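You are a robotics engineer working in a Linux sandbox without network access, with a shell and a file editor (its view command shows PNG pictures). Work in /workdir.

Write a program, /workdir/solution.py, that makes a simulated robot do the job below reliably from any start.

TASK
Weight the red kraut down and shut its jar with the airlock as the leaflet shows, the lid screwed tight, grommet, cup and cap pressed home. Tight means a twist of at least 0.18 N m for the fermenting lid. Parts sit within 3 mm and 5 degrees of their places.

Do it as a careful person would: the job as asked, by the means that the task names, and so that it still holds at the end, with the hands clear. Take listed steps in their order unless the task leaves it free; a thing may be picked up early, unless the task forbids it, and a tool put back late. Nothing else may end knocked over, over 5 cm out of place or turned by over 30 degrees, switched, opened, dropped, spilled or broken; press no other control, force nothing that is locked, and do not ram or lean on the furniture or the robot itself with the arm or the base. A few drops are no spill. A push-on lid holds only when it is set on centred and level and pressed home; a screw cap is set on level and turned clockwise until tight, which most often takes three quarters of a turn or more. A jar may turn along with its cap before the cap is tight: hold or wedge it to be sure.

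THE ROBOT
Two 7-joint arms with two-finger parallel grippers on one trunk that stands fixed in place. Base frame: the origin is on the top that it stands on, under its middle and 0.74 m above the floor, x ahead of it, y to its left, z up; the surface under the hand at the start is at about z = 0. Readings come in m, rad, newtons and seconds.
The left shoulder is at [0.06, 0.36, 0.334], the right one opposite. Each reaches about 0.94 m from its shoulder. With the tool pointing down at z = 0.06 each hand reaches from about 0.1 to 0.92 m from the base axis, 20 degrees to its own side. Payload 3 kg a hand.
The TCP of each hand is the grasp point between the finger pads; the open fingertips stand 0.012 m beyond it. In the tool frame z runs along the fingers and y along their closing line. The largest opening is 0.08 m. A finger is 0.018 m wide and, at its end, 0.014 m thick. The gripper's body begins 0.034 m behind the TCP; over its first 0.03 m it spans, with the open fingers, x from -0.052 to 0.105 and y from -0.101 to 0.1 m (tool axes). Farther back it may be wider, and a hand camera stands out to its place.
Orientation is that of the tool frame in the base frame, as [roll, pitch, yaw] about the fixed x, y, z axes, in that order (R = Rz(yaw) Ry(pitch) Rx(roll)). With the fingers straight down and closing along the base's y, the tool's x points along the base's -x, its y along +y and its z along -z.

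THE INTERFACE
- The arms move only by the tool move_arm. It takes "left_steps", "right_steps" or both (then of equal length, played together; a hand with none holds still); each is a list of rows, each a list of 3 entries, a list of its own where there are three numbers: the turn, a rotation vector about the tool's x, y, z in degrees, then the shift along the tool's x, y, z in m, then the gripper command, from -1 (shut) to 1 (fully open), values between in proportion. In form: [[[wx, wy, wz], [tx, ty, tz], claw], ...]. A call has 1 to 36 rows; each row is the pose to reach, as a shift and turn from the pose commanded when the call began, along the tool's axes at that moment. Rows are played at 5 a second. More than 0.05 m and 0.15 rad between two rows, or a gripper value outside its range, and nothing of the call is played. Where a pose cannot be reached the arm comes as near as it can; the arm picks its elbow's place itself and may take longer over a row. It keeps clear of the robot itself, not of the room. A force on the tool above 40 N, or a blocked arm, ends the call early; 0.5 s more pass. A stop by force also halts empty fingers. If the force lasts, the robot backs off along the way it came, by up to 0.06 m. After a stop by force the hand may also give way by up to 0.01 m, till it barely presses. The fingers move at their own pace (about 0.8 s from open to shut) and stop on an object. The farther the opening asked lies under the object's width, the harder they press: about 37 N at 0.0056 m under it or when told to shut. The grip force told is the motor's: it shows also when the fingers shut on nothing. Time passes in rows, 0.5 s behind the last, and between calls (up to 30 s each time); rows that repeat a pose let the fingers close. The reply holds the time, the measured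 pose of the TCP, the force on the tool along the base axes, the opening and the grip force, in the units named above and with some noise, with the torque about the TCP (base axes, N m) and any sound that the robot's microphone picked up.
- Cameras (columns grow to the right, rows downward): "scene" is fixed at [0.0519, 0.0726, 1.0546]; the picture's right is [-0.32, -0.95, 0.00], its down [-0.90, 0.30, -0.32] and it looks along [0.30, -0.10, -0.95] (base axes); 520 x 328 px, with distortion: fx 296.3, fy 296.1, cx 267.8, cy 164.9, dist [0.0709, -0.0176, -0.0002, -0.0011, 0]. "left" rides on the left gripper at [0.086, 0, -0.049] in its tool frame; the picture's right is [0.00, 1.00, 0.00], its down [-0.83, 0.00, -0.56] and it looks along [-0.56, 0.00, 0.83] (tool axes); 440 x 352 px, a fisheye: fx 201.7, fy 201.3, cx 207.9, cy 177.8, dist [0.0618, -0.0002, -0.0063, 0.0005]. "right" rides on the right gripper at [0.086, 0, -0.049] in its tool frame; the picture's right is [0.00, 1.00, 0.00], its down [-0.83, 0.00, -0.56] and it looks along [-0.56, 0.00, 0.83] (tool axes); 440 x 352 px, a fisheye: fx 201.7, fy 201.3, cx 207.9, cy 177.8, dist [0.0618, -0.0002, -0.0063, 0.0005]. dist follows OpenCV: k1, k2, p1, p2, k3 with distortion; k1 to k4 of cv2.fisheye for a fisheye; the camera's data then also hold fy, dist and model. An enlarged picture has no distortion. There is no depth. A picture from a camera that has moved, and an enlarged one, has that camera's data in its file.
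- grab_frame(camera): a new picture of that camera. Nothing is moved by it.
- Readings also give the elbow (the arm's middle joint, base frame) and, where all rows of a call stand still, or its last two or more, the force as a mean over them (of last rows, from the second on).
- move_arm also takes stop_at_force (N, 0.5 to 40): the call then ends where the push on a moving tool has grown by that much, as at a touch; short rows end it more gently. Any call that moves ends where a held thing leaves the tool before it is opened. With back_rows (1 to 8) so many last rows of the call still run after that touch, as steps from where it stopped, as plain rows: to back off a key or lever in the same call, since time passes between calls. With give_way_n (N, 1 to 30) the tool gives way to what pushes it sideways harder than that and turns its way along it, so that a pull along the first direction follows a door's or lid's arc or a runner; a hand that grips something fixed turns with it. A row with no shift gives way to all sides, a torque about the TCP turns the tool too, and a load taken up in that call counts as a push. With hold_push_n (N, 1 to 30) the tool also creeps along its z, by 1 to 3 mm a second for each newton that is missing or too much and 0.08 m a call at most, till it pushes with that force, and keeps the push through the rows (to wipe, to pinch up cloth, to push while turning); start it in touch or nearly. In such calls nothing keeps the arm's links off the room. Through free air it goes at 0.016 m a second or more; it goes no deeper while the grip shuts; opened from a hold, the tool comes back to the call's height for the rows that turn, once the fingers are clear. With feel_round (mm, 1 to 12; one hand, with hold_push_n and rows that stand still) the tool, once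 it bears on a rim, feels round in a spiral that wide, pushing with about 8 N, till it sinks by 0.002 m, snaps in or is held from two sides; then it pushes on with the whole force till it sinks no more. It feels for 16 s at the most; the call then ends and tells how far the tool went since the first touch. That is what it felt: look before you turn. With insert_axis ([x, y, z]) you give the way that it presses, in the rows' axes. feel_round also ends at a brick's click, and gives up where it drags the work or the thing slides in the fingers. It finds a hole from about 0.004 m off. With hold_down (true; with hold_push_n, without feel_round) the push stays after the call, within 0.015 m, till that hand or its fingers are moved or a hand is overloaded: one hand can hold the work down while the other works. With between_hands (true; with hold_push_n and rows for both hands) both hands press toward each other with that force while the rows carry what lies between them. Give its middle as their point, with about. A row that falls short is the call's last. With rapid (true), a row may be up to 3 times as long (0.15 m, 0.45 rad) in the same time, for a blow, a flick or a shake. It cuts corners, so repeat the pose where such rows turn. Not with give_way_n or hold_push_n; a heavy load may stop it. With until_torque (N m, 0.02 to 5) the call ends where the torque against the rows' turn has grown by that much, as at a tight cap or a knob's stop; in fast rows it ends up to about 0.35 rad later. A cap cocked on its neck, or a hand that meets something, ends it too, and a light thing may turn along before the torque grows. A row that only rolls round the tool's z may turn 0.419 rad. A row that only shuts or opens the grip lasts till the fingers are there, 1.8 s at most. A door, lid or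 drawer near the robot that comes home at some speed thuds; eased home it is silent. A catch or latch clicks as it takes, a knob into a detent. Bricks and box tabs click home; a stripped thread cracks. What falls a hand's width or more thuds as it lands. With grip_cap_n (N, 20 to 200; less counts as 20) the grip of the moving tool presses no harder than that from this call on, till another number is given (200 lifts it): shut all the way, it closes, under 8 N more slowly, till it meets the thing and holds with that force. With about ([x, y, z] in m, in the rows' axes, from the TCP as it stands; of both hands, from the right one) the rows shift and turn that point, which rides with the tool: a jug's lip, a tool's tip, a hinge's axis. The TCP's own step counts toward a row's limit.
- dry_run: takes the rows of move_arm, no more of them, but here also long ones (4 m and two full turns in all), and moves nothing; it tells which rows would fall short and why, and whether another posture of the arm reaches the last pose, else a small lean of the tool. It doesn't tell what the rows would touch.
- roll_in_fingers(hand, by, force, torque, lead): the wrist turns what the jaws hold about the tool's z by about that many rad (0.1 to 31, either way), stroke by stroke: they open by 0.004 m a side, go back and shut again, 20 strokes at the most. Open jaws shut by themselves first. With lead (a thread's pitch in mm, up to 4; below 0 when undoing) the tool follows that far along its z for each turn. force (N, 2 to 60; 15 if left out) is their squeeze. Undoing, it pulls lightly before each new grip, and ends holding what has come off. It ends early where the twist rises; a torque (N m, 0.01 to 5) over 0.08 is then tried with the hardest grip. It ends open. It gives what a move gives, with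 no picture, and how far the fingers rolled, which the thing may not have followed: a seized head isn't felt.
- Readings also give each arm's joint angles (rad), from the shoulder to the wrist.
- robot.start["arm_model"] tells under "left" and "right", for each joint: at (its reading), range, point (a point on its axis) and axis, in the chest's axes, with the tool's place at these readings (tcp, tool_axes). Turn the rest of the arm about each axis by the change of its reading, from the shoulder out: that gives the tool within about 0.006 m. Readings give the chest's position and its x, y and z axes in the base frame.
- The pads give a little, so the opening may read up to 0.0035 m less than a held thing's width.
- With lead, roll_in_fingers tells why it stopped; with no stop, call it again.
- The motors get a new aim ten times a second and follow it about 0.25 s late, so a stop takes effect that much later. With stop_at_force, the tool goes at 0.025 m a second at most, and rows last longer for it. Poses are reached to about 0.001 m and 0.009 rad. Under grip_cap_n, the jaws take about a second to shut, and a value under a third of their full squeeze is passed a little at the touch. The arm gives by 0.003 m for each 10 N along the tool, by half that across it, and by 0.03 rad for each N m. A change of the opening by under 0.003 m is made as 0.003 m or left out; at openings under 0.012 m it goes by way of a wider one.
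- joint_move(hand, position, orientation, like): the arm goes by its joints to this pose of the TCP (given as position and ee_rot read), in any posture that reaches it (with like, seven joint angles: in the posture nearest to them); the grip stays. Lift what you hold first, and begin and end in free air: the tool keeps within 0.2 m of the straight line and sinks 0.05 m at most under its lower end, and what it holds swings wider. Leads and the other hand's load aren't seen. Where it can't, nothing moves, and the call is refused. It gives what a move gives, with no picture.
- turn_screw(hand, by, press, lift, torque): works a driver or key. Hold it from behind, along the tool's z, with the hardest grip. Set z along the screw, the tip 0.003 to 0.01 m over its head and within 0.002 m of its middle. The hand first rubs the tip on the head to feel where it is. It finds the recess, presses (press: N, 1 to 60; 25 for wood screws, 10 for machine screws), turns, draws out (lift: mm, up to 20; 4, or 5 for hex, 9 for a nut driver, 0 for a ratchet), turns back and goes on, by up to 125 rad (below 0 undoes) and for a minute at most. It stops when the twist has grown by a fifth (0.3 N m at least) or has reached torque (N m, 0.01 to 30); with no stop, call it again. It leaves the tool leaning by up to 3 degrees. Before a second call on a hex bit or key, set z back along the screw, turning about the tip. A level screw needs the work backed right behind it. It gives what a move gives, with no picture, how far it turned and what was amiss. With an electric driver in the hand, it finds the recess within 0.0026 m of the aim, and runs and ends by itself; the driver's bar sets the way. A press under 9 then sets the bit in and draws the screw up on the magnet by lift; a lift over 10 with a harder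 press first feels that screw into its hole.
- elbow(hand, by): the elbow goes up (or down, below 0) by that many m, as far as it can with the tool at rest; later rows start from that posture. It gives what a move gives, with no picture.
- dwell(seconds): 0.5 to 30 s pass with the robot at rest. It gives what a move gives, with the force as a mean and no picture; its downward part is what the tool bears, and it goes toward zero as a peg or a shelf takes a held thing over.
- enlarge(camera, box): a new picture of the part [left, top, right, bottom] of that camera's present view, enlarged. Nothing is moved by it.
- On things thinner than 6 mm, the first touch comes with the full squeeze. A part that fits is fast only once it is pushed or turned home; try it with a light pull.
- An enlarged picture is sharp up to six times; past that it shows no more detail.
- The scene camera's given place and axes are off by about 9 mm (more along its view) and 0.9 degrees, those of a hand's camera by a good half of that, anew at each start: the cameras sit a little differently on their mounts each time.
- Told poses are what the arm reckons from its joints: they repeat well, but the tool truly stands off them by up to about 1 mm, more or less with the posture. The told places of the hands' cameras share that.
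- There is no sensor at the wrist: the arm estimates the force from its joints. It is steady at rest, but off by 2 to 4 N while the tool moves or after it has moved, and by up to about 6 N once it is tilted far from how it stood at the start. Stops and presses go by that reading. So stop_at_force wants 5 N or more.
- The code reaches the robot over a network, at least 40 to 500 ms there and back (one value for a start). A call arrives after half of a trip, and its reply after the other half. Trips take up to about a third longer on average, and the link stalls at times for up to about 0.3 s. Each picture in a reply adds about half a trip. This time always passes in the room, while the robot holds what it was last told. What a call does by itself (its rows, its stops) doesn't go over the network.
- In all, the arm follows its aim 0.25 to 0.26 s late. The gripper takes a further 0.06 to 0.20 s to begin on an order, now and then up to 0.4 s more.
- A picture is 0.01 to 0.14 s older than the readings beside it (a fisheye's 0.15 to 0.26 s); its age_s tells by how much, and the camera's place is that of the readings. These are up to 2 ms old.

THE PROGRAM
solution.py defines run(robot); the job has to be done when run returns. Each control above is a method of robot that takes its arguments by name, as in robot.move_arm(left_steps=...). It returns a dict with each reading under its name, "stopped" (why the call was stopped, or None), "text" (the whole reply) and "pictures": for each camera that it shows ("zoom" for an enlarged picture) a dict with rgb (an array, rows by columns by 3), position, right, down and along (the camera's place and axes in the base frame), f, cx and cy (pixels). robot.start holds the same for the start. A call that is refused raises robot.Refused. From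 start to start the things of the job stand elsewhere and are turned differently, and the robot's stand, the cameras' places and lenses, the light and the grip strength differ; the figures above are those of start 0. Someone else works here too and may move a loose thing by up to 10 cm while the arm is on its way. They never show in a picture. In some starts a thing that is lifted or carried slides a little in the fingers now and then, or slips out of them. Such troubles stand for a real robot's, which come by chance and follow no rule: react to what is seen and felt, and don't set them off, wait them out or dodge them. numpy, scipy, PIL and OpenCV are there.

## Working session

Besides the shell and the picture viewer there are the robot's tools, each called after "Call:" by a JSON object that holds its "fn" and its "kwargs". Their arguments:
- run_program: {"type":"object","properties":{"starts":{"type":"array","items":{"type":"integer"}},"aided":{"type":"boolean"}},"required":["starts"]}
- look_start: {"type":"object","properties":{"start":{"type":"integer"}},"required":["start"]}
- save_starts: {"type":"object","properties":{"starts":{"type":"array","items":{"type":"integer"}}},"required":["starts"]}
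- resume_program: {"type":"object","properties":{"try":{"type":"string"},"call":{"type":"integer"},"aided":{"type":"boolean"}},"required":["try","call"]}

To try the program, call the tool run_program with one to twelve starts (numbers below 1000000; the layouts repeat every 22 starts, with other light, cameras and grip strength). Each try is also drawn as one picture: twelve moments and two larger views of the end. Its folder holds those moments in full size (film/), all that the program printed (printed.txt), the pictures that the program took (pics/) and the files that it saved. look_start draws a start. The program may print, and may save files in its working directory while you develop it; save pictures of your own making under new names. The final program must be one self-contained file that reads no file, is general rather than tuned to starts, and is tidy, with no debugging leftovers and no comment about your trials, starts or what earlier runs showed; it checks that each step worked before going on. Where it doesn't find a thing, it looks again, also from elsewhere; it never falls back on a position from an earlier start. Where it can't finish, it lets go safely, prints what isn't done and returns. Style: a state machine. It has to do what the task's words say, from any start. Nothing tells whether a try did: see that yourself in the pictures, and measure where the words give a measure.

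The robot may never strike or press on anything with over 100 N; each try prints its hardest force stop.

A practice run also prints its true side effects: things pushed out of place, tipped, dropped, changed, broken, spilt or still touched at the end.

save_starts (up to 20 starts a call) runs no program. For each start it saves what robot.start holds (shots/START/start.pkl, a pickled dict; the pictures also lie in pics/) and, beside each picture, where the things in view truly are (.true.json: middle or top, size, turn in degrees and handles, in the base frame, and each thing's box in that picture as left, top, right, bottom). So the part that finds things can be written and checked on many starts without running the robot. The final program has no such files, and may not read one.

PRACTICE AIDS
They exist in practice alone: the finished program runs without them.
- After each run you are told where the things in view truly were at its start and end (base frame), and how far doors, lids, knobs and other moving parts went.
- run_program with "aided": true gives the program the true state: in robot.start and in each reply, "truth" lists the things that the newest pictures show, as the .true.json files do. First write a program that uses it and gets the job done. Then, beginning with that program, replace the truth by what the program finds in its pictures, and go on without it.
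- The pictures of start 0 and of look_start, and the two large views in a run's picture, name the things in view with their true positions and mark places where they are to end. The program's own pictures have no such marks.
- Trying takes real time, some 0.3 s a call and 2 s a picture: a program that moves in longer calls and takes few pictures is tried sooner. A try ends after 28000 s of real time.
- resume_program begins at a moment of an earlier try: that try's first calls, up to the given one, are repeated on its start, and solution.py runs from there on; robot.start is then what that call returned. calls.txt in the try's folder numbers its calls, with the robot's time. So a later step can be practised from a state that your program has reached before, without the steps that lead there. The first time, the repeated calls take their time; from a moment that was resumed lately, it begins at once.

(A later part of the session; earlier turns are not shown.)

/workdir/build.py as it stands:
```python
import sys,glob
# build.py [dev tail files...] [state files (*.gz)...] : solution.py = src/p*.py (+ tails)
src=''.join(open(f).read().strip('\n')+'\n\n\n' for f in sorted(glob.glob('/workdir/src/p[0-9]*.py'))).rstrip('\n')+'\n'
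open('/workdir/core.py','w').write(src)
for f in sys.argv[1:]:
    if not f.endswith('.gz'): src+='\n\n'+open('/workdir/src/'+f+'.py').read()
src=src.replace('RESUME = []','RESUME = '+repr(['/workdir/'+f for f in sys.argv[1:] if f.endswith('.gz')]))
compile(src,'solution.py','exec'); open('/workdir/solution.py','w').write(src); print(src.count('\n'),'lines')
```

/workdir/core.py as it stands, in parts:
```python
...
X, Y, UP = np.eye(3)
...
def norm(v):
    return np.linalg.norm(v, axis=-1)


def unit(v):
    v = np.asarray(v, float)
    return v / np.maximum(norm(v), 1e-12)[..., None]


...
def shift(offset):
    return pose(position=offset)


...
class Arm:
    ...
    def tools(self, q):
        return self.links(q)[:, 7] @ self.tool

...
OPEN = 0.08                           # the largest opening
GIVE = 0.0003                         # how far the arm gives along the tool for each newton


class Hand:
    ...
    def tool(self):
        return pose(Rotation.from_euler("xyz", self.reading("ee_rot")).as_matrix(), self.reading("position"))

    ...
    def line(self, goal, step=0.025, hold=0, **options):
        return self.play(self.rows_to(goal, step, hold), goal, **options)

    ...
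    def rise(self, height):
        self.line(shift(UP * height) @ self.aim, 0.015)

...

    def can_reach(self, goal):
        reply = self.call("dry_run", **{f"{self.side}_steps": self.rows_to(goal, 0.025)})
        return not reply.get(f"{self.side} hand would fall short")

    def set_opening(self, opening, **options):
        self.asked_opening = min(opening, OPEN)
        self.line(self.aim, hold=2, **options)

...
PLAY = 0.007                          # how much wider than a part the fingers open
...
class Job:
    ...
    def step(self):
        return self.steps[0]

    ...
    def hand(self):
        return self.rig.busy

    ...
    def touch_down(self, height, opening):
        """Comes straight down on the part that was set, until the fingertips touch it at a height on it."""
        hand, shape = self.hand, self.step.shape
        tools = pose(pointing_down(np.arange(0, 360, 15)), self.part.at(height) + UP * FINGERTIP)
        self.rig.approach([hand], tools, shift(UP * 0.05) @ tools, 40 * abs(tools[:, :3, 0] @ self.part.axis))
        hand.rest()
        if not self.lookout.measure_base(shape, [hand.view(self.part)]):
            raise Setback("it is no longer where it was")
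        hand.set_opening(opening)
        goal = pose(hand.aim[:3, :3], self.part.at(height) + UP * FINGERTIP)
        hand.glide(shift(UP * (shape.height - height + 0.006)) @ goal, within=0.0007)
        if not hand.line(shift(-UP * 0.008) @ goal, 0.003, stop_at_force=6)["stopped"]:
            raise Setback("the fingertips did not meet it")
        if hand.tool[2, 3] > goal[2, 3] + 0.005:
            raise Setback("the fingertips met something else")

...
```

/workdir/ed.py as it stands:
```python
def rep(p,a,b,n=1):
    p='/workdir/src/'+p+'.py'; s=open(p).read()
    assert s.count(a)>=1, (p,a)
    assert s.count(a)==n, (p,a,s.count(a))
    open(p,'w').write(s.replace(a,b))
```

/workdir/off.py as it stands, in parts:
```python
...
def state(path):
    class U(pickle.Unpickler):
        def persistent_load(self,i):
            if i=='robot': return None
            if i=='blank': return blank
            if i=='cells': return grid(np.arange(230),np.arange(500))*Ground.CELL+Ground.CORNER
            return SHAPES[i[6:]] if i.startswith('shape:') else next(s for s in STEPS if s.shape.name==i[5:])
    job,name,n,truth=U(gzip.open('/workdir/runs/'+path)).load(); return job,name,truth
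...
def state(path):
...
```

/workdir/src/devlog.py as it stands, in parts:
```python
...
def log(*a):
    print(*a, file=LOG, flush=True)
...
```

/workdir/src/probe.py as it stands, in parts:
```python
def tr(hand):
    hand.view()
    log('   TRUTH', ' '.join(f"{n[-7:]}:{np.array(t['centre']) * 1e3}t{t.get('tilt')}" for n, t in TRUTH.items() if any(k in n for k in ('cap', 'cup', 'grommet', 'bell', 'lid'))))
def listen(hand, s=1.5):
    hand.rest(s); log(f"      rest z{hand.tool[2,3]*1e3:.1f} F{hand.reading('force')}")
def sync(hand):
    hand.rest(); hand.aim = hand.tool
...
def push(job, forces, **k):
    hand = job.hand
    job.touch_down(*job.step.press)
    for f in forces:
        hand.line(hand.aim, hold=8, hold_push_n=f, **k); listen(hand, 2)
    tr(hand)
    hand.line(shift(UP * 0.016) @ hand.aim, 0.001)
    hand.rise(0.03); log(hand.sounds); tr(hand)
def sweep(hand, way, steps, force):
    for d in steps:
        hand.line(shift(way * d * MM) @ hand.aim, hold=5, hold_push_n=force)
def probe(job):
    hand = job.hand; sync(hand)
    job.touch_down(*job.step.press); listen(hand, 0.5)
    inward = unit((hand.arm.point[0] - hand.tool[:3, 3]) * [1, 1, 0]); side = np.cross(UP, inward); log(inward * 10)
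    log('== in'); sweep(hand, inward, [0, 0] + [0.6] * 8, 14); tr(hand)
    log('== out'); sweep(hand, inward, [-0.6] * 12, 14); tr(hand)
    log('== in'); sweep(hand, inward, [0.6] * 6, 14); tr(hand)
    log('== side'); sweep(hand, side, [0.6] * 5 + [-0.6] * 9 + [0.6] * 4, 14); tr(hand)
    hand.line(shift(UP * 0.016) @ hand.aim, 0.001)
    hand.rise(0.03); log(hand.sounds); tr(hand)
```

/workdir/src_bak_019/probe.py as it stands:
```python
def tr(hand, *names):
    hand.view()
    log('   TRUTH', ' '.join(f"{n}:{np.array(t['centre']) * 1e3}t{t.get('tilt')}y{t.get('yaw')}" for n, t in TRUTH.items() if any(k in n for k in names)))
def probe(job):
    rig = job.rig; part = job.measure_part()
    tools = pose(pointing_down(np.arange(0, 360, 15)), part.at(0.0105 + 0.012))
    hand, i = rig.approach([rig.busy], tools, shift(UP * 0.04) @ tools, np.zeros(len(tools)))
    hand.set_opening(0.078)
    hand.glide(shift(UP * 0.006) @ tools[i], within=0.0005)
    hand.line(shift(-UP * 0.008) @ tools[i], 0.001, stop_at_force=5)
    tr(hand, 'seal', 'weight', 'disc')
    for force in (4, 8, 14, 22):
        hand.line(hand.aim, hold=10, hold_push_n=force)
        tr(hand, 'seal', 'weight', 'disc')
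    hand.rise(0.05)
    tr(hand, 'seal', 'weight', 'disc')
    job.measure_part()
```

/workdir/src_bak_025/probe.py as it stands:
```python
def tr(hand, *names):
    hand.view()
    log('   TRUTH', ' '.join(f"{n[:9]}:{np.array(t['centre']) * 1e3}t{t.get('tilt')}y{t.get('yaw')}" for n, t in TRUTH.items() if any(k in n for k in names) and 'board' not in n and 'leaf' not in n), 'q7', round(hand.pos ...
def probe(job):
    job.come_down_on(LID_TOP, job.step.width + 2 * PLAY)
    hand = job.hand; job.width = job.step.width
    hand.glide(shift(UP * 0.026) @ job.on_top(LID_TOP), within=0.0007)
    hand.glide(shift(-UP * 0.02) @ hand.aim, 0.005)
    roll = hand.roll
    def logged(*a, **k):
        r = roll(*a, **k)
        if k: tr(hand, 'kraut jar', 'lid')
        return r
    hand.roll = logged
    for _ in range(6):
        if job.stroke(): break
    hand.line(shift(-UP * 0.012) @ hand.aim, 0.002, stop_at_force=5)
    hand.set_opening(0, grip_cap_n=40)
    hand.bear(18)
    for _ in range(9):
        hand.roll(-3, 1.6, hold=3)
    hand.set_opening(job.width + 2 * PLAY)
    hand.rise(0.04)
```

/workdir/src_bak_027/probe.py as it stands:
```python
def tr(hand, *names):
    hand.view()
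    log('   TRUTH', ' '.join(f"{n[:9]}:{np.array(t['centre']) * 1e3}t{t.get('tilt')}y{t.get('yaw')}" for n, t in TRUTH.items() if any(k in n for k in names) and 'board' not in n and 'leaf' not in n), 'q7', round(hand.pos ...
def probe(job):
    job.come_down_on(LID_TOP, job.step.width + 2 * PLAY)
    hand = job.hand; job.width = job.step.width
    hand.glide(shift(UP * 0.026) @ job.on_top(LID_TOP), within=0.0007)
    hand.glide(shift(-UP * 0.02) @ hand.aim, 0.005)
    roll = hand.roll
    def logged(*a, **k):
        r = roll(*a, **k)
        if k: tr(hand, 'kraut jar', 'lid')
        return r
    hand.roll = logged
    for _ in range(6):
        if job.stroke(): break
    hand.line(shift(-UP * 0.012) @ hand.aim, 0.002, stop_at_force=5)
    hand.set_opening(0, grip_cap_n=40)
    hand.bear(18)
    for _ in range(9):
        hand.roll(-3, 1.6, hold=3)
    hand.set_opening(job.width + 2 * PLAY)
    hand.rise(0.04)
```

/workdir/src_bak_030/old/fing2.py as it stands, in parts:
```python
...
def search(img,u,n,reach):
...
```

```bash
cd /workdir && ./pl 033_start29
```

```text
 #589 t898 l join position=[0.313, 0.011, 0.278] -> [312.3 10.6 277.8] F[-2.5 3.4 -1.1] dq 0.02 q[ 0.5 -0.3 0.4 2.5 0.2 0.9 -1.5] 
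 F0 measure cap v[0] foot [313.1 10.7 191.4] tilt 0.5 moved [ 0.6 -0.3 -0.8] 0.3deg q0.97 o0.75 err [ 0.2 -0.4 -0.6] tilt 0 
 #593 3r 0 0 c16 -> [312.4 10.6 278.2] F[-2.5 3.3 -1.1] 
 #594 2r 0 [ 0.2 0.6 44. ] c16 -> [313.5 10.1 233.9] F[-0.6 0.8 1.5] 
 #596 5r 0 [ 0. 0. 14.] c16 stop_at_force=6 -> [313.6 9.7 228.7] F[-1. 1.5 1.3] STOP
 rest z228.7 F[-1. 1.5 1.1]
[-5.9 8.1 0. ]
== in
 #598 6r 0 0 c16 P=14 -> [313.6 9.5 228.6] F[-1.4 3.8 13. ] 
 #599 6r 0 0 c16 P=14 -> [313.6 9.5 228.5] F[-1.8 4.5 15. ] 
 #600 6r 0 [ 0.1 -0.6 -0. ] c16 P=14 -> [313.6 9.5 228.5] F[-2.1 3.7 14.7] 
 #601 6r 0 [ 0.1 -0.6 -0. ] c16 P=14 -> [313.5 9.8 228.6] F[-1. 0.4 14. ] 
 #602 6r 0 [ 0.1 -0.6 -0. ] c16 P=14 -> [313.6 9.9 228.6] F[-1.1 0.4 13.9] 
 #603 6r 0 [ 0.1 -0.6 -0. ] c16 P=14 -> [313.5 10. 228.5] F[-1.1 0.4 15.7] 
 #604 6r 0 [ 0.1 -0.6 -0. ] c16 P=14 -> [313. 10.6 228.6] F[ 1.3 -1.1 14.8] 
 #605 6r 0 [ 0.1 -0.6 -0. ] c16 P=14 -> [313. 10.7 228.6] F[-0.3 -1. 14.8] 
 #606 6r 0 [ 0.1 -0.6 -0. ] c16 P=14 -> [312.5 11.2 228.7] F[ 0.9 -1.4 15.1] 
 #607 6r 0 [ 0.1 -0.6 -0. ] c16 P=14 -> [312.2 11.6 228.8] F[ 1.2 -1.9 14.5] 
 TRUTH ck bell:[313. 10. 191.]t0 ing lid:[313. 11. 128.]t0 grommet:[313. 11. 149.]t1 ock cup:[313. 12. 174.]t1 ock cap:[312. 12. 204.]t1
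== out
 #609 6r 0 [-0.1 0.6 0. ] c16 P=14 -> [312.7 11.1 228.7] F[-0.9 -0.8 15.3] 
 #610 6r 0 [-0.1 0.6 0. ] c16 P=14 -> [312.6 11.4 228.6] F[-1.5 -0.3 13.8] 
 #611 6r 0 [-0.1 0.6 0. ] c16 P=14 -> [312.6 11.3 228.6] F[-1.7 0.1 14. ] 
 #612 6r 0 [-0.1 0.6 0. ] c16 P=14 -> [312.6 11.3 228.6] F[-1.8 0. 13.9] 
 #613 6r 0 [-0.1 0.6 0. ] c16 P=14 -> [312.8 11. 228.5] F[-3.4 3.9 15. ] 
 #614 6r 0 [-0.1 0.6 0. ] c16 P=14 -> [312.8 10.9 228.5] F[-3. 4.4 15.2] 
 #615 6r 0 [-0.1 0.6 0. ] c16 P=14 -> [313.2 10.6 228.5] F[-3.8 4.4 13.1] 
 #616 6r 0 [-0.1 0.6 0. ] c16 P=14 -> [314. 9.9 228.6] F[-5.2 4.8 13.6] 
 #617 6r 0 [-0.1 0.6 -0. ] c16 P=14 -> [314.3 9.6 228.5] F[-5.2 4.8 13.4] 
 #618 6r 0 [-0.1 0.6 -0. ] c16 P=14 -> [314.4 9.3 228.5] F[-5.6 5.2 16. ] 
 #619 6r 0 [-0.1 0.6 -0. ] c16 P=14 -> [314.4 9.2 228.6] F[-5.2 4.8 13.8] 
 #620 6r 0 [-0.1 0.6 -0. ] c16 P=14 -> [314.8 8.5 228.8] F[-4.9 6.1 14.1] 
 TRUTH ck bell:[313. 10. 191.]t0 ing lid:[313. 11. 128.]t0 grommet:[314. 11. 149.]t1 ock cup:[314. 10. 174.]t1 ock cap:[314. 10. 204.]t1
== in
 #622 6r 0 [ 0.1 -0.6 0. ] c16 P=14 -> [314.8 8.5 228.8] F[-5. 6.3 14.2] 
 #623 6r 0 [ 0.1 -0.6 0. ] c16 P=14 -> [314.6 8.9 228.6] F[-4.7 5.2 13.8] 
 #624 6r 0 [ 0.1 -0.6 0. ] c16 P=14 -> [314.1 9.4 228.6] F[-3.7 4.9 15. ] 
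 #625 6r 0 [ 0.1 -0.6 -0. ] c16 P=14 -> [314. 9.4 228.6] F[-3. 4.3 14.9] 
 #626 6r 0 [ 0.1 -0.6 -0. ] c16 P=14 -> [313.8 9.8 228.7] F[-1.5 -0.3 12.2] 
 #627 6r 0 [ 0.1 -0.6 -0. ] c16 P=14 -> [313.8 9.8 228.7] F[-1.4 -0.3 14.4] 
 TRUTH ck bell:[313. 10. 191.]t0 ing lid:[313. 11. 128.]t0 grommet:[314. 11. 148.]t0 ock cup:[314. 11. 174.]t0 ock cap:[314. 11. 204.]t0
== side
 #629 6r 0 [-0.6 -0.1 0. ] c16 P=14 -> [313.7 9.7 228.7] F[ 0. 2.1 14.3] 
 #630 6r 0 [-0.6 -0.1 -0. ] c16 P=14 -> [313.7 9.7 228.7] F[ 0. 2.1 14.6] 
 #631 6r 0 [-0.6 -0.1 0. ] c16 P=14 -> [313.4 9.4 228.6] F[ 0.8 2.4 14.4] 
 #632 6r 0 [-0.6 -0.1 -0. ] c16 P=14 -> [312.9 9.2 228.6] F[ 1.5 3.1 14.1] 
 #633 6r 0 [-0.6 -0.1 -0. ] c16 P=14 -> [312.7 8.9 228.6] F[ 1.1 4.3 14.4] 
 #634 6r 0 [0.6 0.1 0. ] c16 P=14 -> [312.9 9.3 228.5] F[ 1.3 3.3 14. ] 
 #635 6r 0 [0.6 0.1 0. ] c16 P=14 -> [312.9 9.3 228.5] F[ 1.2 3.4 14. ] 
 #636 6r 0 [0.6 0.1 0. ] c16 P=14 -> [313. 9.4 228.5] F[ 0.6 2.9 14.3] 
 #637 6r 0 [0.6 0.1 0. ] c16 P=14 -> [313. 9.7 228.6] F[-0.8 0.4 14.1] 
 #638 6r 0 [ 0.6 0.1 -0. ] c16 P=14 -> [313.2 9.6 228.6] F[-3.9 1.6 14.9] 
 #639 6r 0 [ 0.6 0.1 -0. ] c16 P=14 -> [313.5 9.8 228.6] F[-4. 1.1 12.7] 
 #640 6r 0 [ 0.6 0.1 -0. ] c16 P=14 -> [314.4 10.4 228.9] F[-4.1 -0.3 14.8] 
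 #641 6r 0 [ 0.6 0.1 -0. ] c16 P=14 -> [314.8 10.7 229. ] F[-3.4 -1.3 12.8] 
 #642 6r 0 [ 0.6 0.1 -0. ] c16 P=14 -> [315.5 10.8 228.9] F[-4. -1. 15.] 
 #643 6r 0 [-0.6 -0.1 0. ] c16 P=14 -> [314.5 10.6 228.7] F[-2.8 -0.2 12.7] 
 #644 6r 0 [-0.6 -0.1 0. ] c16 P=14 -> [314.2 10.4 228.7] F[-2.8 0.1 14.9] 
 #645 6r 0 [-0.6 -0.1 0. ] c16 P=14 -> [314.2 10.5 228.7] F[-2.2 0.3 14.9] 
 #646 6r 0 [-0.6 -0.1 0. ] c16 P=14 -> [313.8 10.3 228.6] F[ 2.1 1.5 12.3] 
 TRUTH ck bell:[313. 10. 191.]t0 ing lid:[313. 11. 128.]t0 grommet:[314. 11. 148.]t0 ock cup:[314. 11. 174.]t0 ock cap:[314. 11. 204.]t0
 #648 17r 0 [ -0. 0.1 -16. ] c16 -> [313. 11. 239.1] F[ 0. 1.5 -0.8] 
 #649 2r 0 [ -0.1 0.2 -30. ] c16 -> [312.5 11. 269.1] F[ 1. 1.7 -0.1] 
['snap', 'pop']
 TRUTH ck bell:[313. 10. 191.]t0 ing lid:[313. 11. 128.]t0 grommet:[314. 11. 148.]t0 ock cup:[314. 11. 174.]t0 ock cap:[314. 11. 204.]t0
cpu1
```

```bash
cd /workdir && python3 - <<'EOF'
s=open('src/probe.py').read()
s=s[:s.index("    log('== in')")]+'''    log('== in'); sweep(hand, inward, [0] + [0.8] * 8, 26); tr(hand)
    log('== out'); sweep(hand, inward, [-0.8] * 10, 26); tr(hand)
    log('== in'); sweep(hand, inward, [0.8] * 6, 26); tr(hand)
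    hand.line(shift(UP * 0.016) @ hand.aim, 0.001)
    hand.rise(0.03); log(hand.sounds); tr(hand)
'''
open('src/probe.py','w').write(s)
EOF
python3 build.py devlog probe runs/030_start29/state_587.gz
```

```text
2073 lines
```

Call:
{"fn": "resume_program", "kwargs": {"try": "030_start29", "call": 587, "aided": true}}

```text
start 29: the program ran to its end; ended at 962 s after 41 calls; force stops 0; side effects: none; picture: runs/034_start29/film.png
truly, at the start (base frame, m): kraut jar middle [0.312, 0.011, 0.061], turned 165.0 degrees; packing disc middle [0.191, 0.287, 0.025], turned 105.0 degrees; pickling weight middle [0.155, 0.182, 0.022], turned -93.0 degrees; jar seal middle [0.339, 0.224, 0.015], turned 116.0 degrees; airlock bell middle [0.447, -0.154, 0.029], turned 75.0 degrees; fermenting lid middle [0.24, -0.2, 0.03], turned -90.0 degrees; rubber grommet middle [0.344, -0.322, 0.02], turned -167.0 degrees; airlock cup middle [0.359, -0.21, 0.028], turned -47.0 degrees; airlock cap middle [0.457, -0.264, 0.023], turned -52.0 degrees; kraut jar leaflet middle [0.57, 0.0, 0.133], turned -90.0 degrees; kraut jar parts board middle [0.315, -0.23, 0.015], turned -90.0 degrees; kraut jar parts board middle [0.315, 0.23, 0.005], turned -90.0 degrees
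truly, at the end (base frame, m): kraut jar middle [0.313, 0.011, 0.061], turned 165.0 degrees; packing disc middle [0.314, 0.011, 0.103], turned -172.0 degrees; pickling weight middle [0.314, 0.011, 0.106], turned -74.0 degrees; fermenting lid middle [0.313, 0.011, 0.128], turned 144.0 degrees; rubber grommet middle [0.313, 0.011, 0.15], turned -132.0 degrees; airlock cup middle [0.313, 0.011, 0.175], turned -39.0 degrees; airlock cap middle [0.313, 0.011, 0.205], turned -22.0 degrees; kraut jar leaflet middle [0.57, 0.0, 0.133], turned -90.0 degrees; kraut jar parts board middle [0.315, 0.23, 0.005], turned -90.0 degrees; kraut jar parts board middle [0.315, -0.23, 0.015], turned -90.0 degrees; blue t-shirt middle [0.285, -0.566, 0.028], its own corners (two of the hem, then the upper outer ends) [[0.222, -0.548, 0.002], [0.251, -0.635, 0.002], [0.281, -0.662, 0.001], [0.241, -0.484, 0.001]], the middle of its top edge [0.385, -0.587, 0.002], 20% lying open
calls 628 cpu 0
```

```bash
cd /workdir && ./pl 034_start29
```

```text
 #589 t898 l join position=[0.313, 0.011, 0.278] -> [312.3 10.6 278.6] F[-2.4 3.4 -1.5] dq 0.02 q[ 0.5 -0.3 0.4 2.5 0.2 0.9 -1.5] 
 F0 measure cap v[0] foot [313.1 10.6 191.4] tilt 0.5 moved [ 0.6 -0.3 -0.8] 0.3deg q0.97 o0.75 err [ 0.2 -0.4 -0.6] tilt 0 
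 #593 3r 0 0 c16 -> [312.4 10.7 278.3] F[-2.4 3.6 -1.4] 
 #594 2r 0 [ 0.2 0.6 44. ] c16 -> [313.6 10.2 233.7] F[-0.6 1.4 1.5] 
 #596 5r 0 [ 0. 0. 14.] c16 stop_at_force=6 -> [313.7 9.7 228.7] F[-0.5 2. 1.4] STOP
 rest z228.7 F[-0.4 2. 1.2]
[-5.9 8.1 0. ]
== in
 #598 6r 0 0 c16 P=26 -> [314. 9.2 228.5] F[-4.3 7.1 24.9] 
 #599 6r 0 [ 0.1 -0.8 -0. ] c16 P=26 -> [313.9 9.5 228.4] F[-3. 4.1 26.4] 
 #600 6r 0 [ 0.1 -0.8 -0. ] c16 P=26 -> [313.9 9.5 228.4] F[-3.1 4.1 26.1] 
 #601 6r 0 [ 0.1 -0.8 -0. ] c16 P=26 -> [313.7 9.7 228.4] F[-1. 2.4 25.3] 
 #602 6r 0 [ 0.1 -0.8 -0. ] c16 P=26 -> [313.5 9.8 228.4] F[ 1.1 0.9 26.4] 
 #603 6r 0 [ 0.1 -0.8 -0. ] c16 P=26 -> [313.6 10. 228.4] F[ 0. -1.7 26. ] 
 #604 6r 0 [ 0.1 -0.8 -0. ] c16 P=26 -> [313.2 10.7 228.5] F[ 1.4 -2.1 26. ] 
 #605 6r 0 [ 0.1 -0.8 -0. ] c16 P=26 -> [312.8 11.2 228.6] F[ 1.6 -2.8 25.9] 
 #606 6r 0 [ 0.1 -0.8 -0. ] c16 P=26 -> [312.3 11.9 228.7] F[ 2.1 -3.3 25.5] 
 TRUTH ck bell:[313. 10. 191.]t0 ing lid:[313. 11. 128.]t0 grommet:[313. 12. 149.]t1 ock cup:[313. 12. 174.]t1 ock cap:[312. 12. 204.]t1
== out
 #608 6r 0 [-0.1 0.8 0. ] c16 P=26 -> [312.9 11.6 228.6] F[ 0.8 -2.1 25.8] 
 #609 6r 0 [-0.1 0.8 0. ] c16 P=26 -> [312.9 11.3 228.6] F[ 2. -0.6 25.9] 
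 #610 6r 0 [-0.1 0.8 0. ] c16 P=26 -> [313.1 11.1 228.5] F[-1.4 2.8 27. ] 
 #611 6r 0 [-0.1 0.8 0. ] c16 P=26 -> [313.1 11.1 228.5] F[-1.4 2.5 25.4] 
 #612 6r 0 [-0.1 0.8 0. ] c16 P=26 -> [313.3 10.8 228.3] F[-3.6 3.9 26. ] 
 #613 6r 0 [-0.1 0.8 0. ] c16 P=26 -> [313.5 10.3 228.3] F[-4.7 7.5 26.9] 
 #614 6r 0 [-0.1 0.8 0. ] c16 P=26 -> [313.8 9.8 228.4] F[-4.5 7.7 26.6] 
 #615 6r 0 [-0.1 0.8 0. ] c16 P=26 -> [314. 9.4 228.4] F[-4.6 7.8 26.7] 
 #616 6r 0 [-0.1 0.8 0. ] c16 P=26 -> [314.3 8.9 228.5] F[-4.3 7.2 24.6] 
 #617 6r 0 [-0.1 0.8 0. ] c16 P=26 -> [314.9 8.1 228.5] F[-6.4 8.1 25.1] 
 TRUTH ck bell:[313. 10. 191.]t0 ing lid:[313. 11. 128.]t0 grommet:[314. 10. 149.]t1 ock cup:[314. 10. 174.]t1 ock cap:[314. 9. 204.]t1
== in
 #619 6r 0 [ 0.1 -0.8 0. ] c16 P=26 -> [314.3 8.8 228.5] F[-5.5 7.6 26.9] 
 #620 6r 0 [ 0.1 -0.8 0. ] c16 P=26 -> [314. 9.1 228.4] F[-3.3 6.8 26. ] 
 #621 6r 0 [ 0.1 -0.8 -0. ] c16 P=26 -> [314.1 9.2 228.4] F[-3.6 4.4 25.7] 
 #622 6r 0 [ 0.1 -0.8 -0. ] c16 P=26 -> [314. 9.5 228.4] F[-1.6 2.8 26.9] 
 #623 6r 0 [ 0.1 -0.8 -0. ] c16 P=26 -> [314. 9.5 228.4] F[-1.3 2.1 24.6] 
 #624 6r 0 [ 0.1 -0.8 -0. ] c16 P=26 -> [314. 9.7 228.4] F[-0.2 -1. 27.8] 
 TRUTH ck bell:[313. 10. 191.]t0 ing lid:[313. 11. 128.]t0 grommet:[314. 10. 148.]t0 ock cup:[314. 10. 174.]t0 ock cap:[314. 11. 204.]t0
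 #626 17r 0 [ -0. 0.2 -16. ] c16 -> [311.6 12.9 232. ] F[0.1 0.8 0.7] 
 #627 2r 0 [ -0.1 0.3 -30. ] c16 -> [311.2 12.5 262.1] F[0.5 1.9 1. ] 
['snap', 'pop']
 TRUTH ck bell:[313. 10. 191.]t0 ing lid:[313. 11. 128.]t0 grommet:[313. 11. 150.]t0 ock cup:[313. 11. 175.]t0 ock cap:[313. 11. 205.]t0
cpu0
```

```bash
cd /workdir && sed -n 1,95p src/p3_arm.py; cat off.py | head -30
```

```text
# ---------------------------------------------------------------- arms and free space

FINGERTIP = 0.012                     # how far the fingertips stand beyond the TCP
JOINT_WEIGHT = np.array([1.0, 1.0, 0.8, 0.8, 0.5, 0.5, 0.3])
EASY_RANGE = [-2.2, -9, -1.9, -9, -2.4, 0.08, -9], [2.2, 9, 1.9, 9, 2.4, 9, 9]     # keeps the arm from twisting up
GRIPPER_BALLS = MM * np.array(        # millimetres: centre in the tool's axes and radius
    [[0, y, -66, 42] for y in (-70, -25, 25, 70)] + [[-38, 0, -58, 27], [50, 0, -65, 30], [84, 0, -60, 33]]
    + [[0, 0, -120, 52], [0, 55, -122, 38], [0, -55, -122, 38], [0, 0, -165, 52], [0, 0, -207, 55], [0, 0, -243, 50]])


def gripper_boxes(opening):
    """Fingertips, finger links, body, plug and camera as (low, high) corners in the tool's axes."""
    half = opening / 2 / MM
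    boxes = [[[-9, half, -8], [9, half + 14.5, 12]], [[-9, -half - 14.5, -8], [9, -half, 12]],
             [[-10.5, half, -34], [10.5, half + 25.5, -8]], [[-10.5, -half - 25.5, -34], [10.5, -half, -8]],
             [[-30, -102, -130], [30, 102, -34]], [[-53, -18, -78], [-30, 18, -38]],
             [[30, -28, -90], [107, 28, -34]]]
    return MM * np.array(boxes)


def gripper_edges(opening):
    """Points along the edges of the gripper's boxes."""
    out = []
    for low, high in gripper_boxes(opening):
        points = grid(*(np.linspace(a, b, 3 + int((b - a) / 0.025)) for a, b in zip(low, high)))
        out.append(points[(np.isclose(points, low) | np.isclose(points, high)).sum(1) > 1])
    return np.vstack(out)


def gripper_gap(tool, opening, points):
    """Distance from the gripper to the nearest of the points, its body counted a little larger."""
    boxes = gripper_boxes(opening)
    near = carry(inverse(tool), points)
    near = near[(abs(near - [0.027, 0, -0.06]) < [0.105, 0.125, 0.095]).all(1)]
    beyond = np.maximum(boxes[:, :1] - near, near - boxes[:, 1:])
    gaps = norm(np.maximum(beyond, 0)) + np.minimum(beyond.max(-1), 0)
    return (gaps - 0.002 * (np.arange(len(boxes)) > 3)[:, None]).min(initial=0.02)


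def angle_about(axis, start, end):
    return np.arctan2(dot(np.cross(start, end), axis), dot(start, end) - dot(start, axis) * dot(end, axis))


def two_turns(first, second, start, end, branch):
    """Angles about two square axes such that turn(first) turn(second) takes start to end; else NaN."""
    a, b = dot(end, first), dot(start, second)
    rest = dot(start, start) - a * a - b * b
    height = branch * np.sqrt(np.where(rest > -1e-6, abs(rest), np.nan))
    middle = a[:, None] * first + b[:, None] * second + height[:, None] * np.cross(first, second)
    return angle_about(first, middle, end), angle_about(second, start, middle)


class Arm:
    """Kinematics of one arm, and balls that cover its links."""

    def __init__(self, side, start):
        model = start["arm_model"][side]
        chest = pose(np.array(start["chest axes"]).T, start["chest position"])
        self.at = np.array(model["at"])
        self.low, self.high = np.clip(np.array(model["range"]).T, *EASY_RANGE)
        self.point = carry(chest, np.array(model["point"]))
        self.axis = unit(np.array(model["axis"]) @ chest[:3, :3].T)
        self.tool = chest @ pose(np.array(model["tool_axes"]).T, model["tcp"])
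        shoulder, _, upper, elbow, wrist = self.point[:5]
        fore = wrist + self.axis[4] * ((elbow - wrist) @ self.axis[4])
        self.sense = round(self.axis[6] @ self.tool[:3, 2])     # -1 for the arm that is the other's mirror image
        hinge = self.sense * self.axis
        balls = [(0, shoulder - UP * drop, radius) for drop, radius in ((0.27, 0.1), (0.19, 0.075), (0.11, 0.065))]
        balls += [(1, shoulder + hinge[1] * offset, 0.068) for offset in (-0.06, 0.06)]
        balls += [(2, shoulder + (upper - shoulder) * part, 0.063) for part in (0.33, 0.57, 0.8)]
        balls += [(4, elbow + hinge[3] * offset, 0.062) for offset in (-0.05, 0.05)]
        balls += [(5, fore + (wrist - fore) * part + hinge[5] * offset, radius) for part, offset, radius in
                  ((0.2, 0, 0.063), (0.42, 0.01, 0.06), (0.6, 0.07, 0.045), (0.8, 0.085, 0.045),
                   (1, 0.075, 0.058), (1, 0, 0.058))]
        self.link, self.centre, self.radius = (np.array(column) for column in zip(*balls))

    def joint(self, i, angle):
        rotation = turn(self.axis[i], angle)
        return pose(rotation, self.point[i] - rotation @ self.point[i])

    def links(self, q):
        """For postures (n, 7): how the base and each link stand off their places in the model."""
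        frames = [np.tile(np.eye(4), (len(q), 1, 1))]
        for i in range(7):
            frames.append(frames[-1] @ self.joint(i, q[:, i] - self.at[i]))
        return np.stack(frames, 1)

    def tools(self, q):
        return self.links(q)[:, 7] @ self.tool

    def balls(self, q, extra):
        """Centres (n, m, 3) and radii of the links' balls, then the gripper's and the extra ones."""
        frames = self.links(q)
        arm = carry(frames[:, self.link], self.centre[:, None])[:, :, 0]
        hand = np.vstack([GRIPPER_BALLS, extra])
"""Offline helpers: load a saved job state with the current core."""
import sys,gzip,pickle,numpy as np
sys.path.insert(0,'/workdir')
import core
from core import *
np.set_printoptions(precision=1, suppress=True, linewidth=200)
SHAPES={s.name:s for s in (JAR,STAND,*PARTS)}
def blank(name): return getattr(core,name).__new__(getattr(core,name))
def state(path):
    class U(pickle.Unpickler):
        def persistent_load(self,i):
            if i=='robot': return None
            if i=='blank': return blank
            if i=='cells': return grid(np.arange(230),np.arange(500))*Ground.CELL+Ground.CORNER
            return SHAPES[i[6:]] if i.startswith('shape:') else next(s for s in STEPS if s.shape.name==i[5:])
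    job,name,n,truth=U(gzip.open('/workdir/runs/'+path)).load(); return job,name,truth
_state=state
def state(path):
    job,name,truth=_state(path)
    for h in job.rig.hands:
        if not hasattr(h,'parking'):
            if h is job.rig.busy:
                i,q=h.arm.postures(pose(pointing_down(0,15),[0.33,h.outward*0.47,0.38])[None],60); h.parking=q[h.arm.strain(q).argmin()]
            else: h.parking=h.posture
            g=job.lookout.ground
            if g and h is job.rig.busy:
                inward=cv2.distanceTransform(np.uint8(cv2.erode(g.heights,np.ones((3,3)))>2*BOARD),cv2.DIST_L2,3)*g.CELL
                g.heights=cv2.dilate(np.minimum(cv2.erode(g.heights,np.ones((3,3))),2*BOARD+1.2*inward),np.ones((3,3)))
                job.rig.fixtures=np.vstack([job.lookout.leaflet.points(),g.points()])
    return job,name,truth
```

```bash
cd /workdir && cat > /tmp/give.py <<'EOF'
import sys,re,glob; sys.path.insert(0,'/workdir')
from off import *
from scipy.optimize import least_squares
job,_,_=state('030_start29/state_587.gz')
arms={h.side[0]:h.arm for h in job.rig.hands}
num=lambda s: np.array([float(x) for x in re.findall(r'-?\d+\.?\d*',s)])
D=[]
for f in sorted(glob.glob('runs/02[5-7]_*/log.txt')+glob.glob('runs/030_*/log.txt')):
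    st='';q=None;first=None;last=None
    for l in list(open(f))+['== end']:
        if l.startswith('=='):
            if first is not None and last is not None and last[0][2]-first[0][2]>9: D.append((f[5:-8],st,side,q,last[0]-first[0],last[1]-first[1]))
            st=' '.join(l.split()[1:3]); first=last=None
        if not st.startswith('press'): continue
        if ' join ' in l and ' q[' in l: q=num(l.split(' q[')[1].split(']')[0]); side=l.split()[2]
        m=re.search(r'-> \[(.*?)\] F\[(.*?)\]',l)
        if m and 'stop_at_force=6' in l: first=num(m[2]),num(m[1])
        if m and 'hold_push_n' in l and 'pop' not in l: last=num(m[2]),num(m[1])
def jac(arm,q):
    T=arm.tools(np.vstack([q,q+1e-4*np.eye(7)]))[:,:3,3]
    return ((T[1:]-T[0])/1e-4).T
J=[jac(arms[d[2]],d[3]) for d in D]
obs=np.array([-(d[4][:2]-6.7*d[5][:2]*0)/d[4][2] for d in D])
def pred(w):
    out=[]
    for j in J:
        C=(j*w)@j.T; out.append(np.linalg.solve(C[:2,:2],C[:2,2]))
    return np.array(out)
np.set_printoptions(precision=2)
print(len(D),'rms obs',np.sqrt((obs**2).mean()))
for w in ([1]*7,[1,1,1,1,2.4,4,12],[1,1,1,1,4,4,4],[1,1,1,1,7,7,7]):
    p=pred(np.array(w,float)); k=(p*obs).sum()/(p*p).sum(); print(w,'k',k,'res',np.sqrt(((obs-k*p)**2).mean()), 'ratio', np.mean([norm(((j*w)@j.T)[:2,2])/((j*w)@j.T)[2,2] for j in J]))
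rad=np.array([unit((arms[d[2]].tools(d[3][None])[0,:3,3]-arms[d[2]].point[0])[:2]) for d in D]); k=(rad*obs).sum()/len(rad); print('radial',k,np.sqrt(((obs-k*rad)**2).mean()))
dr=np.array([d[5][:2] for d in D]); print('drift radial/side mm',(dr*rad).sum(1).mean(),np.cross(rad,dr).std())
print('obs radial',(obs*rad).sum(1).mean(),(obs*rad).sum(1).std(),'side',np.cross(rad,obs).std())
EOF
python3 /tmp/give.py 2>&1 | grep -v Deprec
```

```text
  dr=np.array([d[5][:2] for d in D]); print('drift radial/side mm',(dr*rad).sum(1).mean(),np.cross(rad,dr).std())
  print('obs radial',(obs*rad).sum(1).mean(),(obs*rad).sum(1).std(),'side',np.cross(rad,obs).std())
131 rms obs 0.22427966416598955
[1, 1, 1, 1, 1, 1, 1] k 0.29775265642570226 res 0.08236241153794131 ratio 0.7344514577182574
[1, 1, 1, 1, 2.4, 4, 12] k 0.3754977744041497 res 0.0815154845296645 ratio 0.8448104779179095
[1, 1, 1, 1, 4, 4, 4] k 0.3760942799507051 res 0.08143510477914773 ratio 0.8447993998501904
[1, 1, 1, 1, 7, 7, 7] k 0.42636901669258637 res 0.08158915917708585 ratio 0.9415874724168117
radial 0.29475590798969814 0.08283021858593262
drift radial/side mm 0.4763410214716307 0.2845518646288766
obs radial 0.29475590798969814 0.08754862620900379 side 0.07773903191161552
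```

```bash
cd /workdir && python3 - <<'EOF'
from ed import rep
rep('p4_hand','''GIVE = 0.0003                         # how far the arm gives along the tool for each newton
''','''GIVE = 0.0003                         # how far the arm gives along the tool for each newton
SPLAY = 0.0001                        # and how far the tool then strives away from the shoulder
''')
rep('p4_hand','''    def can_reach(self, goal):''','''    def push(self, force, before, spot):
        """Changes a downward push, and draws the hand in or out so that it stays over a spot as the arm gives."""
        inward = unit((self.arm.point[0] - spot) * [1, 1, 0])
        drift = (self.tool[:3, 3] - spot) * [1, 1, 0]
        self.line(shift(inward * SPLAY * (force - before) - drift) @ self.aim, hold=6, hold_push_n=force)

    def can_reach(self, goal):''')
s=open('src/probe.py').read()
s=s[:s.index('def probe(job)')]+'''def ease(job):
    hand = job.hand; job.width = job.step.width; height, opening = job.step.press
    hand.rise(0.004)
    hand.set_opening(job.width + PLAY)
    hand.line(shift(-UP * 0.014) @ hand.aim, 0.003)
    hand.set_opening(0, grip_cap_n=20)
    hand.rise(0.0035)
    hand.set_opening(job.width + PLAY)
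    hand.rise(0.03); tr(hand)
def probe(job):
    hand = job.hand; sync(hand)
    job.touch_down(*job.step.press)
    inward = unit((hand.arm.point[0] - hand.tool[:3, 3]) * [1, 1, 0])
    for trial in range(4):
        log('== trial'); ease(job)
        job.touch_down(*job.step.press); spot = hand.tool[:3, 3]; n = len(hand.sounds); before = 2
        for f in (6, 10, 14, 18, 22, 30, 16):
            hand.push(f, before, spot); before = f
        if hand.sounds[n:] == ['snap']:
            way = [-inward, inward, np.cross(UP, inward), -inward][trial]
            for i in range(8):
                sweep(hand, way, [0.8], 16)
                if len(hand.sounds) > n + 1: break
            sweep(hand, way, [-0.8 * (i + 1)], 16)
        hand.push(3, 16, spot); log(hand.sounds[n:])
    hand.rise(0.03)
'''
open('src/probe.py','w').write(s)
rep('p7_job','shift(-UP * 0.008) @ goal, 0.003, stop_at_force=6)','shift(-UP * 0.008) @ goal, 0.0015, stop_at_force=6)')
EOF
python3 build.py devlog probe runs/030_start29/state_587.gz
```

```text
2097 lines
```

Call:
{"fn": "resume_program", "kwargs": {"try": "030_start29", "call": 587, "aided": true}}

```text
start 29: the program ran to its end; ended at 1057 s after 108 calls; force stops 0; side effects: none; picture: runs/035_start29/film.png
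truly, at the start (base frame, m): kraut jar middle [0.312, 0.011, 0.061], turned 165.0 degrees; packing disc middle [0.191, 0.287, 0.025], turned 105.0 degrees; pickling weight middle [0.155, 0.182, 0.022], turned -93.0 degrees; jar seal middle [0.339, 0.224, 0.015], turned 116.0 degrees; airlock bell middle [0.447, -0.154, 0.029], turned 75.0 degrees; fermenting lid middle [0.24, -0.2, 0.03], turned -90.0 degrees; rubber grommet middle [0.344, -0.322, 0.02], turned -167.0 degrees; airlock cup middle [0.359, -0.21, 0.028], turned -47.0 degrees; airlock cap middle [0.457, -0.264, 0.023], turned -52.0 degrees; kraut jar leaflet middle [0.57, 0.0, 0.133], turned -90.0 degrees; kraut jar parts board middle [0.315, -0.23, 0.015], turned -90.0 degrees; kraut jar parts board middle [0.315, 0.23, 0.005], turned -90.0 degrees
truly, at the end (base frame, m): kraut jar middle [0.313, 0.011, 0.061], turned 165.0 degrees; packing disc middle [0.314, 0.011, 0.103], turned -172.0 degrees; pickling weight middle [0.314, 0.011, 0.106], turned -74.0 degrees; fermenting lid middle [0.313, 0.011, 0.128], turned 144.0 degrees; rubber grommet middle [0.313, 0.01, 0.148], turned -131.0 degrees; airlock cup middle [0.313, 0.01, 0.174], turned -37.0 degrees; airlock cap middle [0.313, 0.01, 0.204], turned -21.0 degrees; kraut jar leaflet middle [0.57, 0.0, 0.133], turned -90.0 degrees; kraut jar parts board middle [0.315, 0.23, 0.005], turned -90.0 degrees; kraut jar parts board middle [0.315, -0.23, 0.015], turned -90.0 degrees; blue t-shirt middle [0.285, -0.566, 0.028], its own corners (two of the hem, then the upper outer ends) [[0.222, -0.548, 0.002], [0.251, -0.635, 0.002], [0.281, -0.662, 0.001], [0.241, -0.484, 0.001]], the middle of its top edge [0.385, -0.587, 0.002], 20% lying open
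calls 695 cpu 1
```

```bash
cd /workdir && ./pl 035_start29 | grep -v "join\|measure\| 0 0 c16 ->\| 44\. \| c49 "
```

```text
 #596 10r 0 [ 0. 0. 14.] c16 stop_at_force=6 -> [313.6 9.6 228.7] F[-1.5 1.6 1.7] STOP
== trial
 #597 1r 0 [-0. -0. -4.] c16 -> [313.3 10.2 232.6] F[-0.4 1.9 0.5] 
 #600 3r 0 0 c0 grip_cap_n=20 -> [313.3 10.2 218.8] F[-1.6 2.4 3.1] 
 #601 1r 0 [-0. -0. -3.5] c0 -> [313.4 10.1 222.3] F[-1.9 2.3 0.3] 
 TRUTH ck bell:[313. 10. 191.]t0 ing lid:[313. 11. 128.]t0 grommet:[313. 11. 150.]t0 ock cup:[313. 11. 175.]t0 ock cap:[313. 11. 205.]t0
 #612 10r 0 [ 0. 0. 14.] c16 stop_at_force=6 -> [313.7 10.2 230. ] F[-1.1 3. 1.7] STOP
 #613 7r 0 [ 0.1 -0.4 0. ] c16 P=6 -> [313.4 10.7 229.7] F[-1.4 2.3 5.8] 
 #614 7r 0 [-0.1 0.2 0. ] c16 P=10 -> [313.4 10.1 229.6] F[-1.7 3.4 9.9] 
 #615 7r 0 [ 0.3 -0.3 -0. ] c16 P=14 -> [313.8 10.3 228.5] F[-1.8 4.7 13.2] 
 #616 7r 0 [-0.1 -0.4 -0. ] c16 P=18 -> [313.6 10.3 228.5] F[-1.1 4.3 16.9] 
 #617 7r 0 [ 0.1 -0.3 -0. ] c16 P=22 -> [313.8 10.2 228.4] F[-2.1 5.2 24. ] 
 #618 7r 0 [ 0.1 -0.9 -0. ] c16 P=30 -> [313.7 10.3 228.3] F[-2. 3.8 30.1] 
 #619 7r 0 [-0.3 1.5 0. ] c16 P=16 -> [314.1 10.2 228.5] F[-3.4 3.7 16.9] 
 #620 7r 0 [-0.5 1. 0. ] c16 P=3 -> [313.7 10.2 228.7] F[-0.6 2.6 3.4] 
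[]
== trial
 #621 1r 0 [-0. 0. -4.] c16 -> [313.4 10.6 231.5] F[-0.4 1.9 -0.7] 
 #624 3r 0 0 c0 grip_cap_n=20 -> [313.4 10.3 218.2] F[0.3 0.7 2.3] 
 #625 1r 0 [-0. 0. -3.5] c0 -> [313.4 10.3 221. ] F[-0.4 0.9 -0.2] 
 TRUTH ck bell:[313. 10. 191.]t0 ing lid:[313. 11. 128.]t0 grommet:[313. 11. 150.]t0 ock cup:[313. 11. 175.]t0 ock cap:[313. 11. 205.]t0
 #636 10r 0 [ 0. 0. 14.] c16 stop_at_force=6 -> [313. 10.2 230. ] F[-0.8 1.2 1.7] STOP
 #637 7r 0 [ 0.1 -0.4 0. ] c16 P=6 -> [313. 10.6 229.8] F[-1.2 0.2 5.2] 
 #638 7r 0 [-0.2 -0.1 0. ] c16 P=10 -> [313. 10.1 229.6] F[-1.8 0.8 10.1] 
 #639 7r 0 [ 0.1 -0.5 -0. ] c16 P=14 -> [313.1 10.2 228.5] F[-0.4 1.8 14. ] 
 #640 7r 0 [-0. -0.5 -0. ] c16 P=18 -> [313.3 10.4 228.5] F[-1.5 1.1 18.3] 
 #641 7r 0 [-0.3 -0.5 -0. ] c16 P=22 -> [313.1 10.3 228.4] F[-0.1 1.6 22.6] 
 #642 7r 0 [-0. -0.8 -0. ] c16 P=30 -> [313.2 10.1 228.3] F[-1.5 2.9 29.9] 
 #643 7r 0 [-0.3 1.2 0. ] c16 P=16 -> [313.1 10. 228.5] F[ 0.2 3.6 16. ] 
 #644 7r 0 [-0.1 1.1 0. ] c16 P=3 -> [312.7 10.1 228.7] F[0.5 1.9 4.4] 
[]
== trial
 #645 1r 0 [-0. 0. -4.] c16 -> [311.7 10.6 230.6] F[ 0.2 1.4 -0.7] 
 #648 3r 0 0 c0 grip_cap_n=20 -> [312.5 10.2 216.7] F[2. 0.5 0.6] 
 #649 1r 0 [-0. 0. -3.5] c0 -> [312.1 10.4 220. ] F[ 1.9 1.1 -1.8] 
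 TRUTH ck bell:[313. 10. 191.]t0 ing lid:[313. 11. 128.]t0 grommet:[313. 11. 150.]t0 ock cup:[313. 11. 175.]t0 ock cap:[313. 11. 205.]t0
 #660 10r 0 [ 0. 0. 14.] c16 stop_at_force=6 -> [313. 9.8 230.1] F[-0.4 2.2 2.1] STOP
 #661 7r 0 [ 0.1 -0.4 0. ] c16 P=6 -> [313.3 10.2 229.9] F[-0.8 1.8 6. ] 
 #662 7r 0 [-0.4 -0.3 0. ] c16 P=10 -> [312.9 9.6 229.7] F[-0.6 2.2 10.4] 
 #663 7r 0 [ 0.3 -0.5 -0. ] c16 P=14 -> [313.3 10.1 228.3] F[-0.7 3.8 15.7] 
 #664 7r 0 [-0.4 -0.4 0. ] c16 P=18 -> [313.1 10.1 228.3] F[ 0.6 3.5 19.7] 
 #665 7r 0 [-0.2 -0.3 -0. ] c16 P=22 -> [313.1 9.9 228.2] F[ 0.2 4.2 21.9] 
 #666 7r 0 [-0. -0.8 -0. ] c16 P=30 -> [313. 9.8 228.1] F[ 0.6 5.3 30.9] 
 #667 7r 0 [-0.2 1.4 0. ] c16 P=16 -> [312.9 9.9 228.3] F[ 1.4 3.1 14.5] 
 #668 7r 0 [-0.2 1.4 0. ] c16 P=3 -> [312.4 9.2 228.7] F[-0.2 3.2 3.9] 
[]
== trial
 #669 1r 0 [-0. -0. -4.] c16 -> [312.3 9.5 232. ] F[-0.1 2.6 -0.1] 
 #672 3r 0 0 c0 grip_cap_n=20 -> [312.7 9.5 218. ] F[-0.8 3.4 2.5] 
 #673 1r 0 [-0. -0. -3.5] c0 -> [312.6 9.6 221.4] F[-0.8 3.5 0.9] 
 TRUTH ck bell:[313. 10. 191.]t0 ing lid:[313. 11. 128.]t0 grommet:[313. 11. 150.]t0 ock cup:[313. 11. 175.]t0 ock cap:[313. 11. 205.]t0
 #684 1r 0 [ 0.4 -0.3 0.3] c16 -> [313. 11. 233.3] F[0. 1.9 0.4] 
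 #686 10r 0 [-0.4 0.3 13.7] c16 stop_at_force=6 -> [313.6 10.3 230. ] F[0.8 2.6 1.9] STOP
 #687 7r 0 [ 0.1 -0.4 0. ] c16 P=6 -> [313.5 10.3 229.7] F[0.4 3.3 7.4] 
 #688 7r 0 [ 0.1 -0.3 -0. ] c16 P=10 -> [313.1 10.4 229.6] F[ 1.2 3.5 10.3] 
 #689 7r 0 [ 0.3 0. -0. ] c16 P=14 -> [313.8 10.4 228.5] F[-1. 4.9 14.8] 
 #690 7r 0 [-0.2 -0.5 -0. ] c16 P=18 -> [313.7 10.7 228.5] F[-0.3 3.5 18.5] 
 #691 7r 0 [-0.3 -0.2 -0. ] c16 P=22 -> [313.8 10.4 228.4] F[-1.5 5.2 23.3] 
 #692 7r 0 [-0.1 -0.9 -0. ] c16 P=30 -> [313.7 10.5 228.3] F[-0.5 4.9 29.6] 
 #693 7r 0 [-0.4 1.5 0. ] c16 P=16 -> [313.5 10.3 228.5] F[ 1.6 5.3 16. ] 
 #694 7r 0 [-0.1 1.4 0. ] c16 P=3 -> [313.3 10.4 228.7] F[1.6 3.5 3.3] 
[]
 #695 3r 0 [ -0.1 0. -30. ] c16 -> [312.6 9.9 258.1] F[-0.5 1.6 -1.6] 
cpu1
```

```bash
cd /workdir && python3 - <<'EOF'
s=open('src/probe.py').read()
s=s[:s.index('def ease(job)')]+'''def ease(job, up):
    hand = job.hand; job.width = job.step.width; height, opening = job.step.press
    hand.rise(0.004)
    hand.set_opening(job.width + PLAY)
    hand.line(shift(-UP * 0.014) @ hand.aim, 0.003)
    hand.set_opening(0, grip_cap_n=20)
    hand.line(shift(UP * 0.002) @ hand.aim, 0.001, hold=2)
    hand.line(shift(UP * (up - 0.002)) @ hand.aim, 0.002, hold=2); tr(hand)
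    if up > 0.004: hand.line(shift(-UP * (up - 0.003)) @ hand.aim, 0.002)
    hand.set_opening(job.width + PLAY)
    hand.rise(0.03)
def probe(job):
    hand = job.hand; sync(hand)
    job.touch_down(*job.step.press)
    for up, forces in ((0.0035, (14,)), (0.0035, (24,)), (0.008, (8, 14, 20)), (0.008, (20,)), (0.025, (8, 14, 20)), (0.025, (20,))):
        log('== trial', up, forces); ease(job, up)
        job.touch_down(*job.step.press); spot = hand.tool[:3, 3]; n = len(hand.sounds); before = 2
        for f in forces:
            hand.push(f, before, spot); before = f
        listen(hand, 4)
        hand.push(3, before, spot); log(hand.sounds[n:])
    ease(job, 0.0035)
'''
open('src/probe.py','w').write(s)
EOF
python3 build.py devlog probe runs/030_start29/state_587.gz
```

```text
2093 lines
```

Call:
{"fn": "resume_program", "kwargs": {"try": "030_start29", "call": 587, "aided": true}}

```text
start 29: the program ran to its end; ended at 1130 s after 150 calls; force stops 0; side effects: none; picture: runs/036_start29/film.png
truly, at the start (base frame, m): kraut jar middle [0.312, 0.011, 0.061], turned 165.0 degrees; packing disc middle [0.191, 0.287, 0.025], turned 105.0 degrees; pickling weight middle [0.155, 0.182, 0.022], turned -93.0 degrees; jar seal middle [0.339, 0.224, 0.015], turned 116.0 degrees; airlock bell middle [0.447, -0.154, 0.029], turned 75.0 degrees; fermenting lid middle [0.24, -0.2, 0.03], turned -90.0 degrees; rubber grommet middle [0.344, -0.322, 0.02], turned -167.0 degrees; airlock cup middle [0.359, -0.21, 0.028], turned -47.0 degrees; airlock cap middle [0.457, -0.264, 0.023], turned -52.0 degrees; kraut jar leaflet middle [0.57, 0.0, 0.133], turned -90.0 degrees; kraut jar parts board middle [0.315, -0.23, 0.015], turned -90.0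 degrees; kraut jar parts board middle [0.315, 0.23, 0.005], turned -90.0 degrees
truly, at the end (base frame, m): kraut jar middle [0.313, 0.011, 0.061], turned 166.0 degrees; packing disc middle [0.314, 0.011, 0.103], turned -172.0 degrees; pickling weight middle [0.314, 0.011, 0.106], turned -74.0 degrees; fermenting lid middle [0.313, 0.011, 0.128], turned 144.0 degrees; rubber grommet middle [0.313, 0.011, 0.15], turned -132.0 degrees; airlock cup middle [0.313, 0.011, 0.175], turned -39.0 degrees; airlock cap middle [0.313, 0.011, 0.205], turned -22.0 degrees; kraut jar leaflet middle [0.57, 0.0, 0.133], turned -90.0 degrees; kraut jar parts board middle [0.315, 0.23, 0.005], turned -90.0 degrees; kraut jar parts board middle [0.315, -0.23, 0.015], turned -90.0 degrees; blue t-shirt middle [0.285, -0.566, 0.028], its own corners (two of the hem, then the upper outer ends) [[0.222, -0.548, 0.002], [0.251, -0.635, 0.002], [0.281, -0.662, 0.001], [0.241, -0.484, 0.001]], the middle of its top edge [0.385, -0.587, 0.002], 20% lying open
calls 737 cpu 2
```

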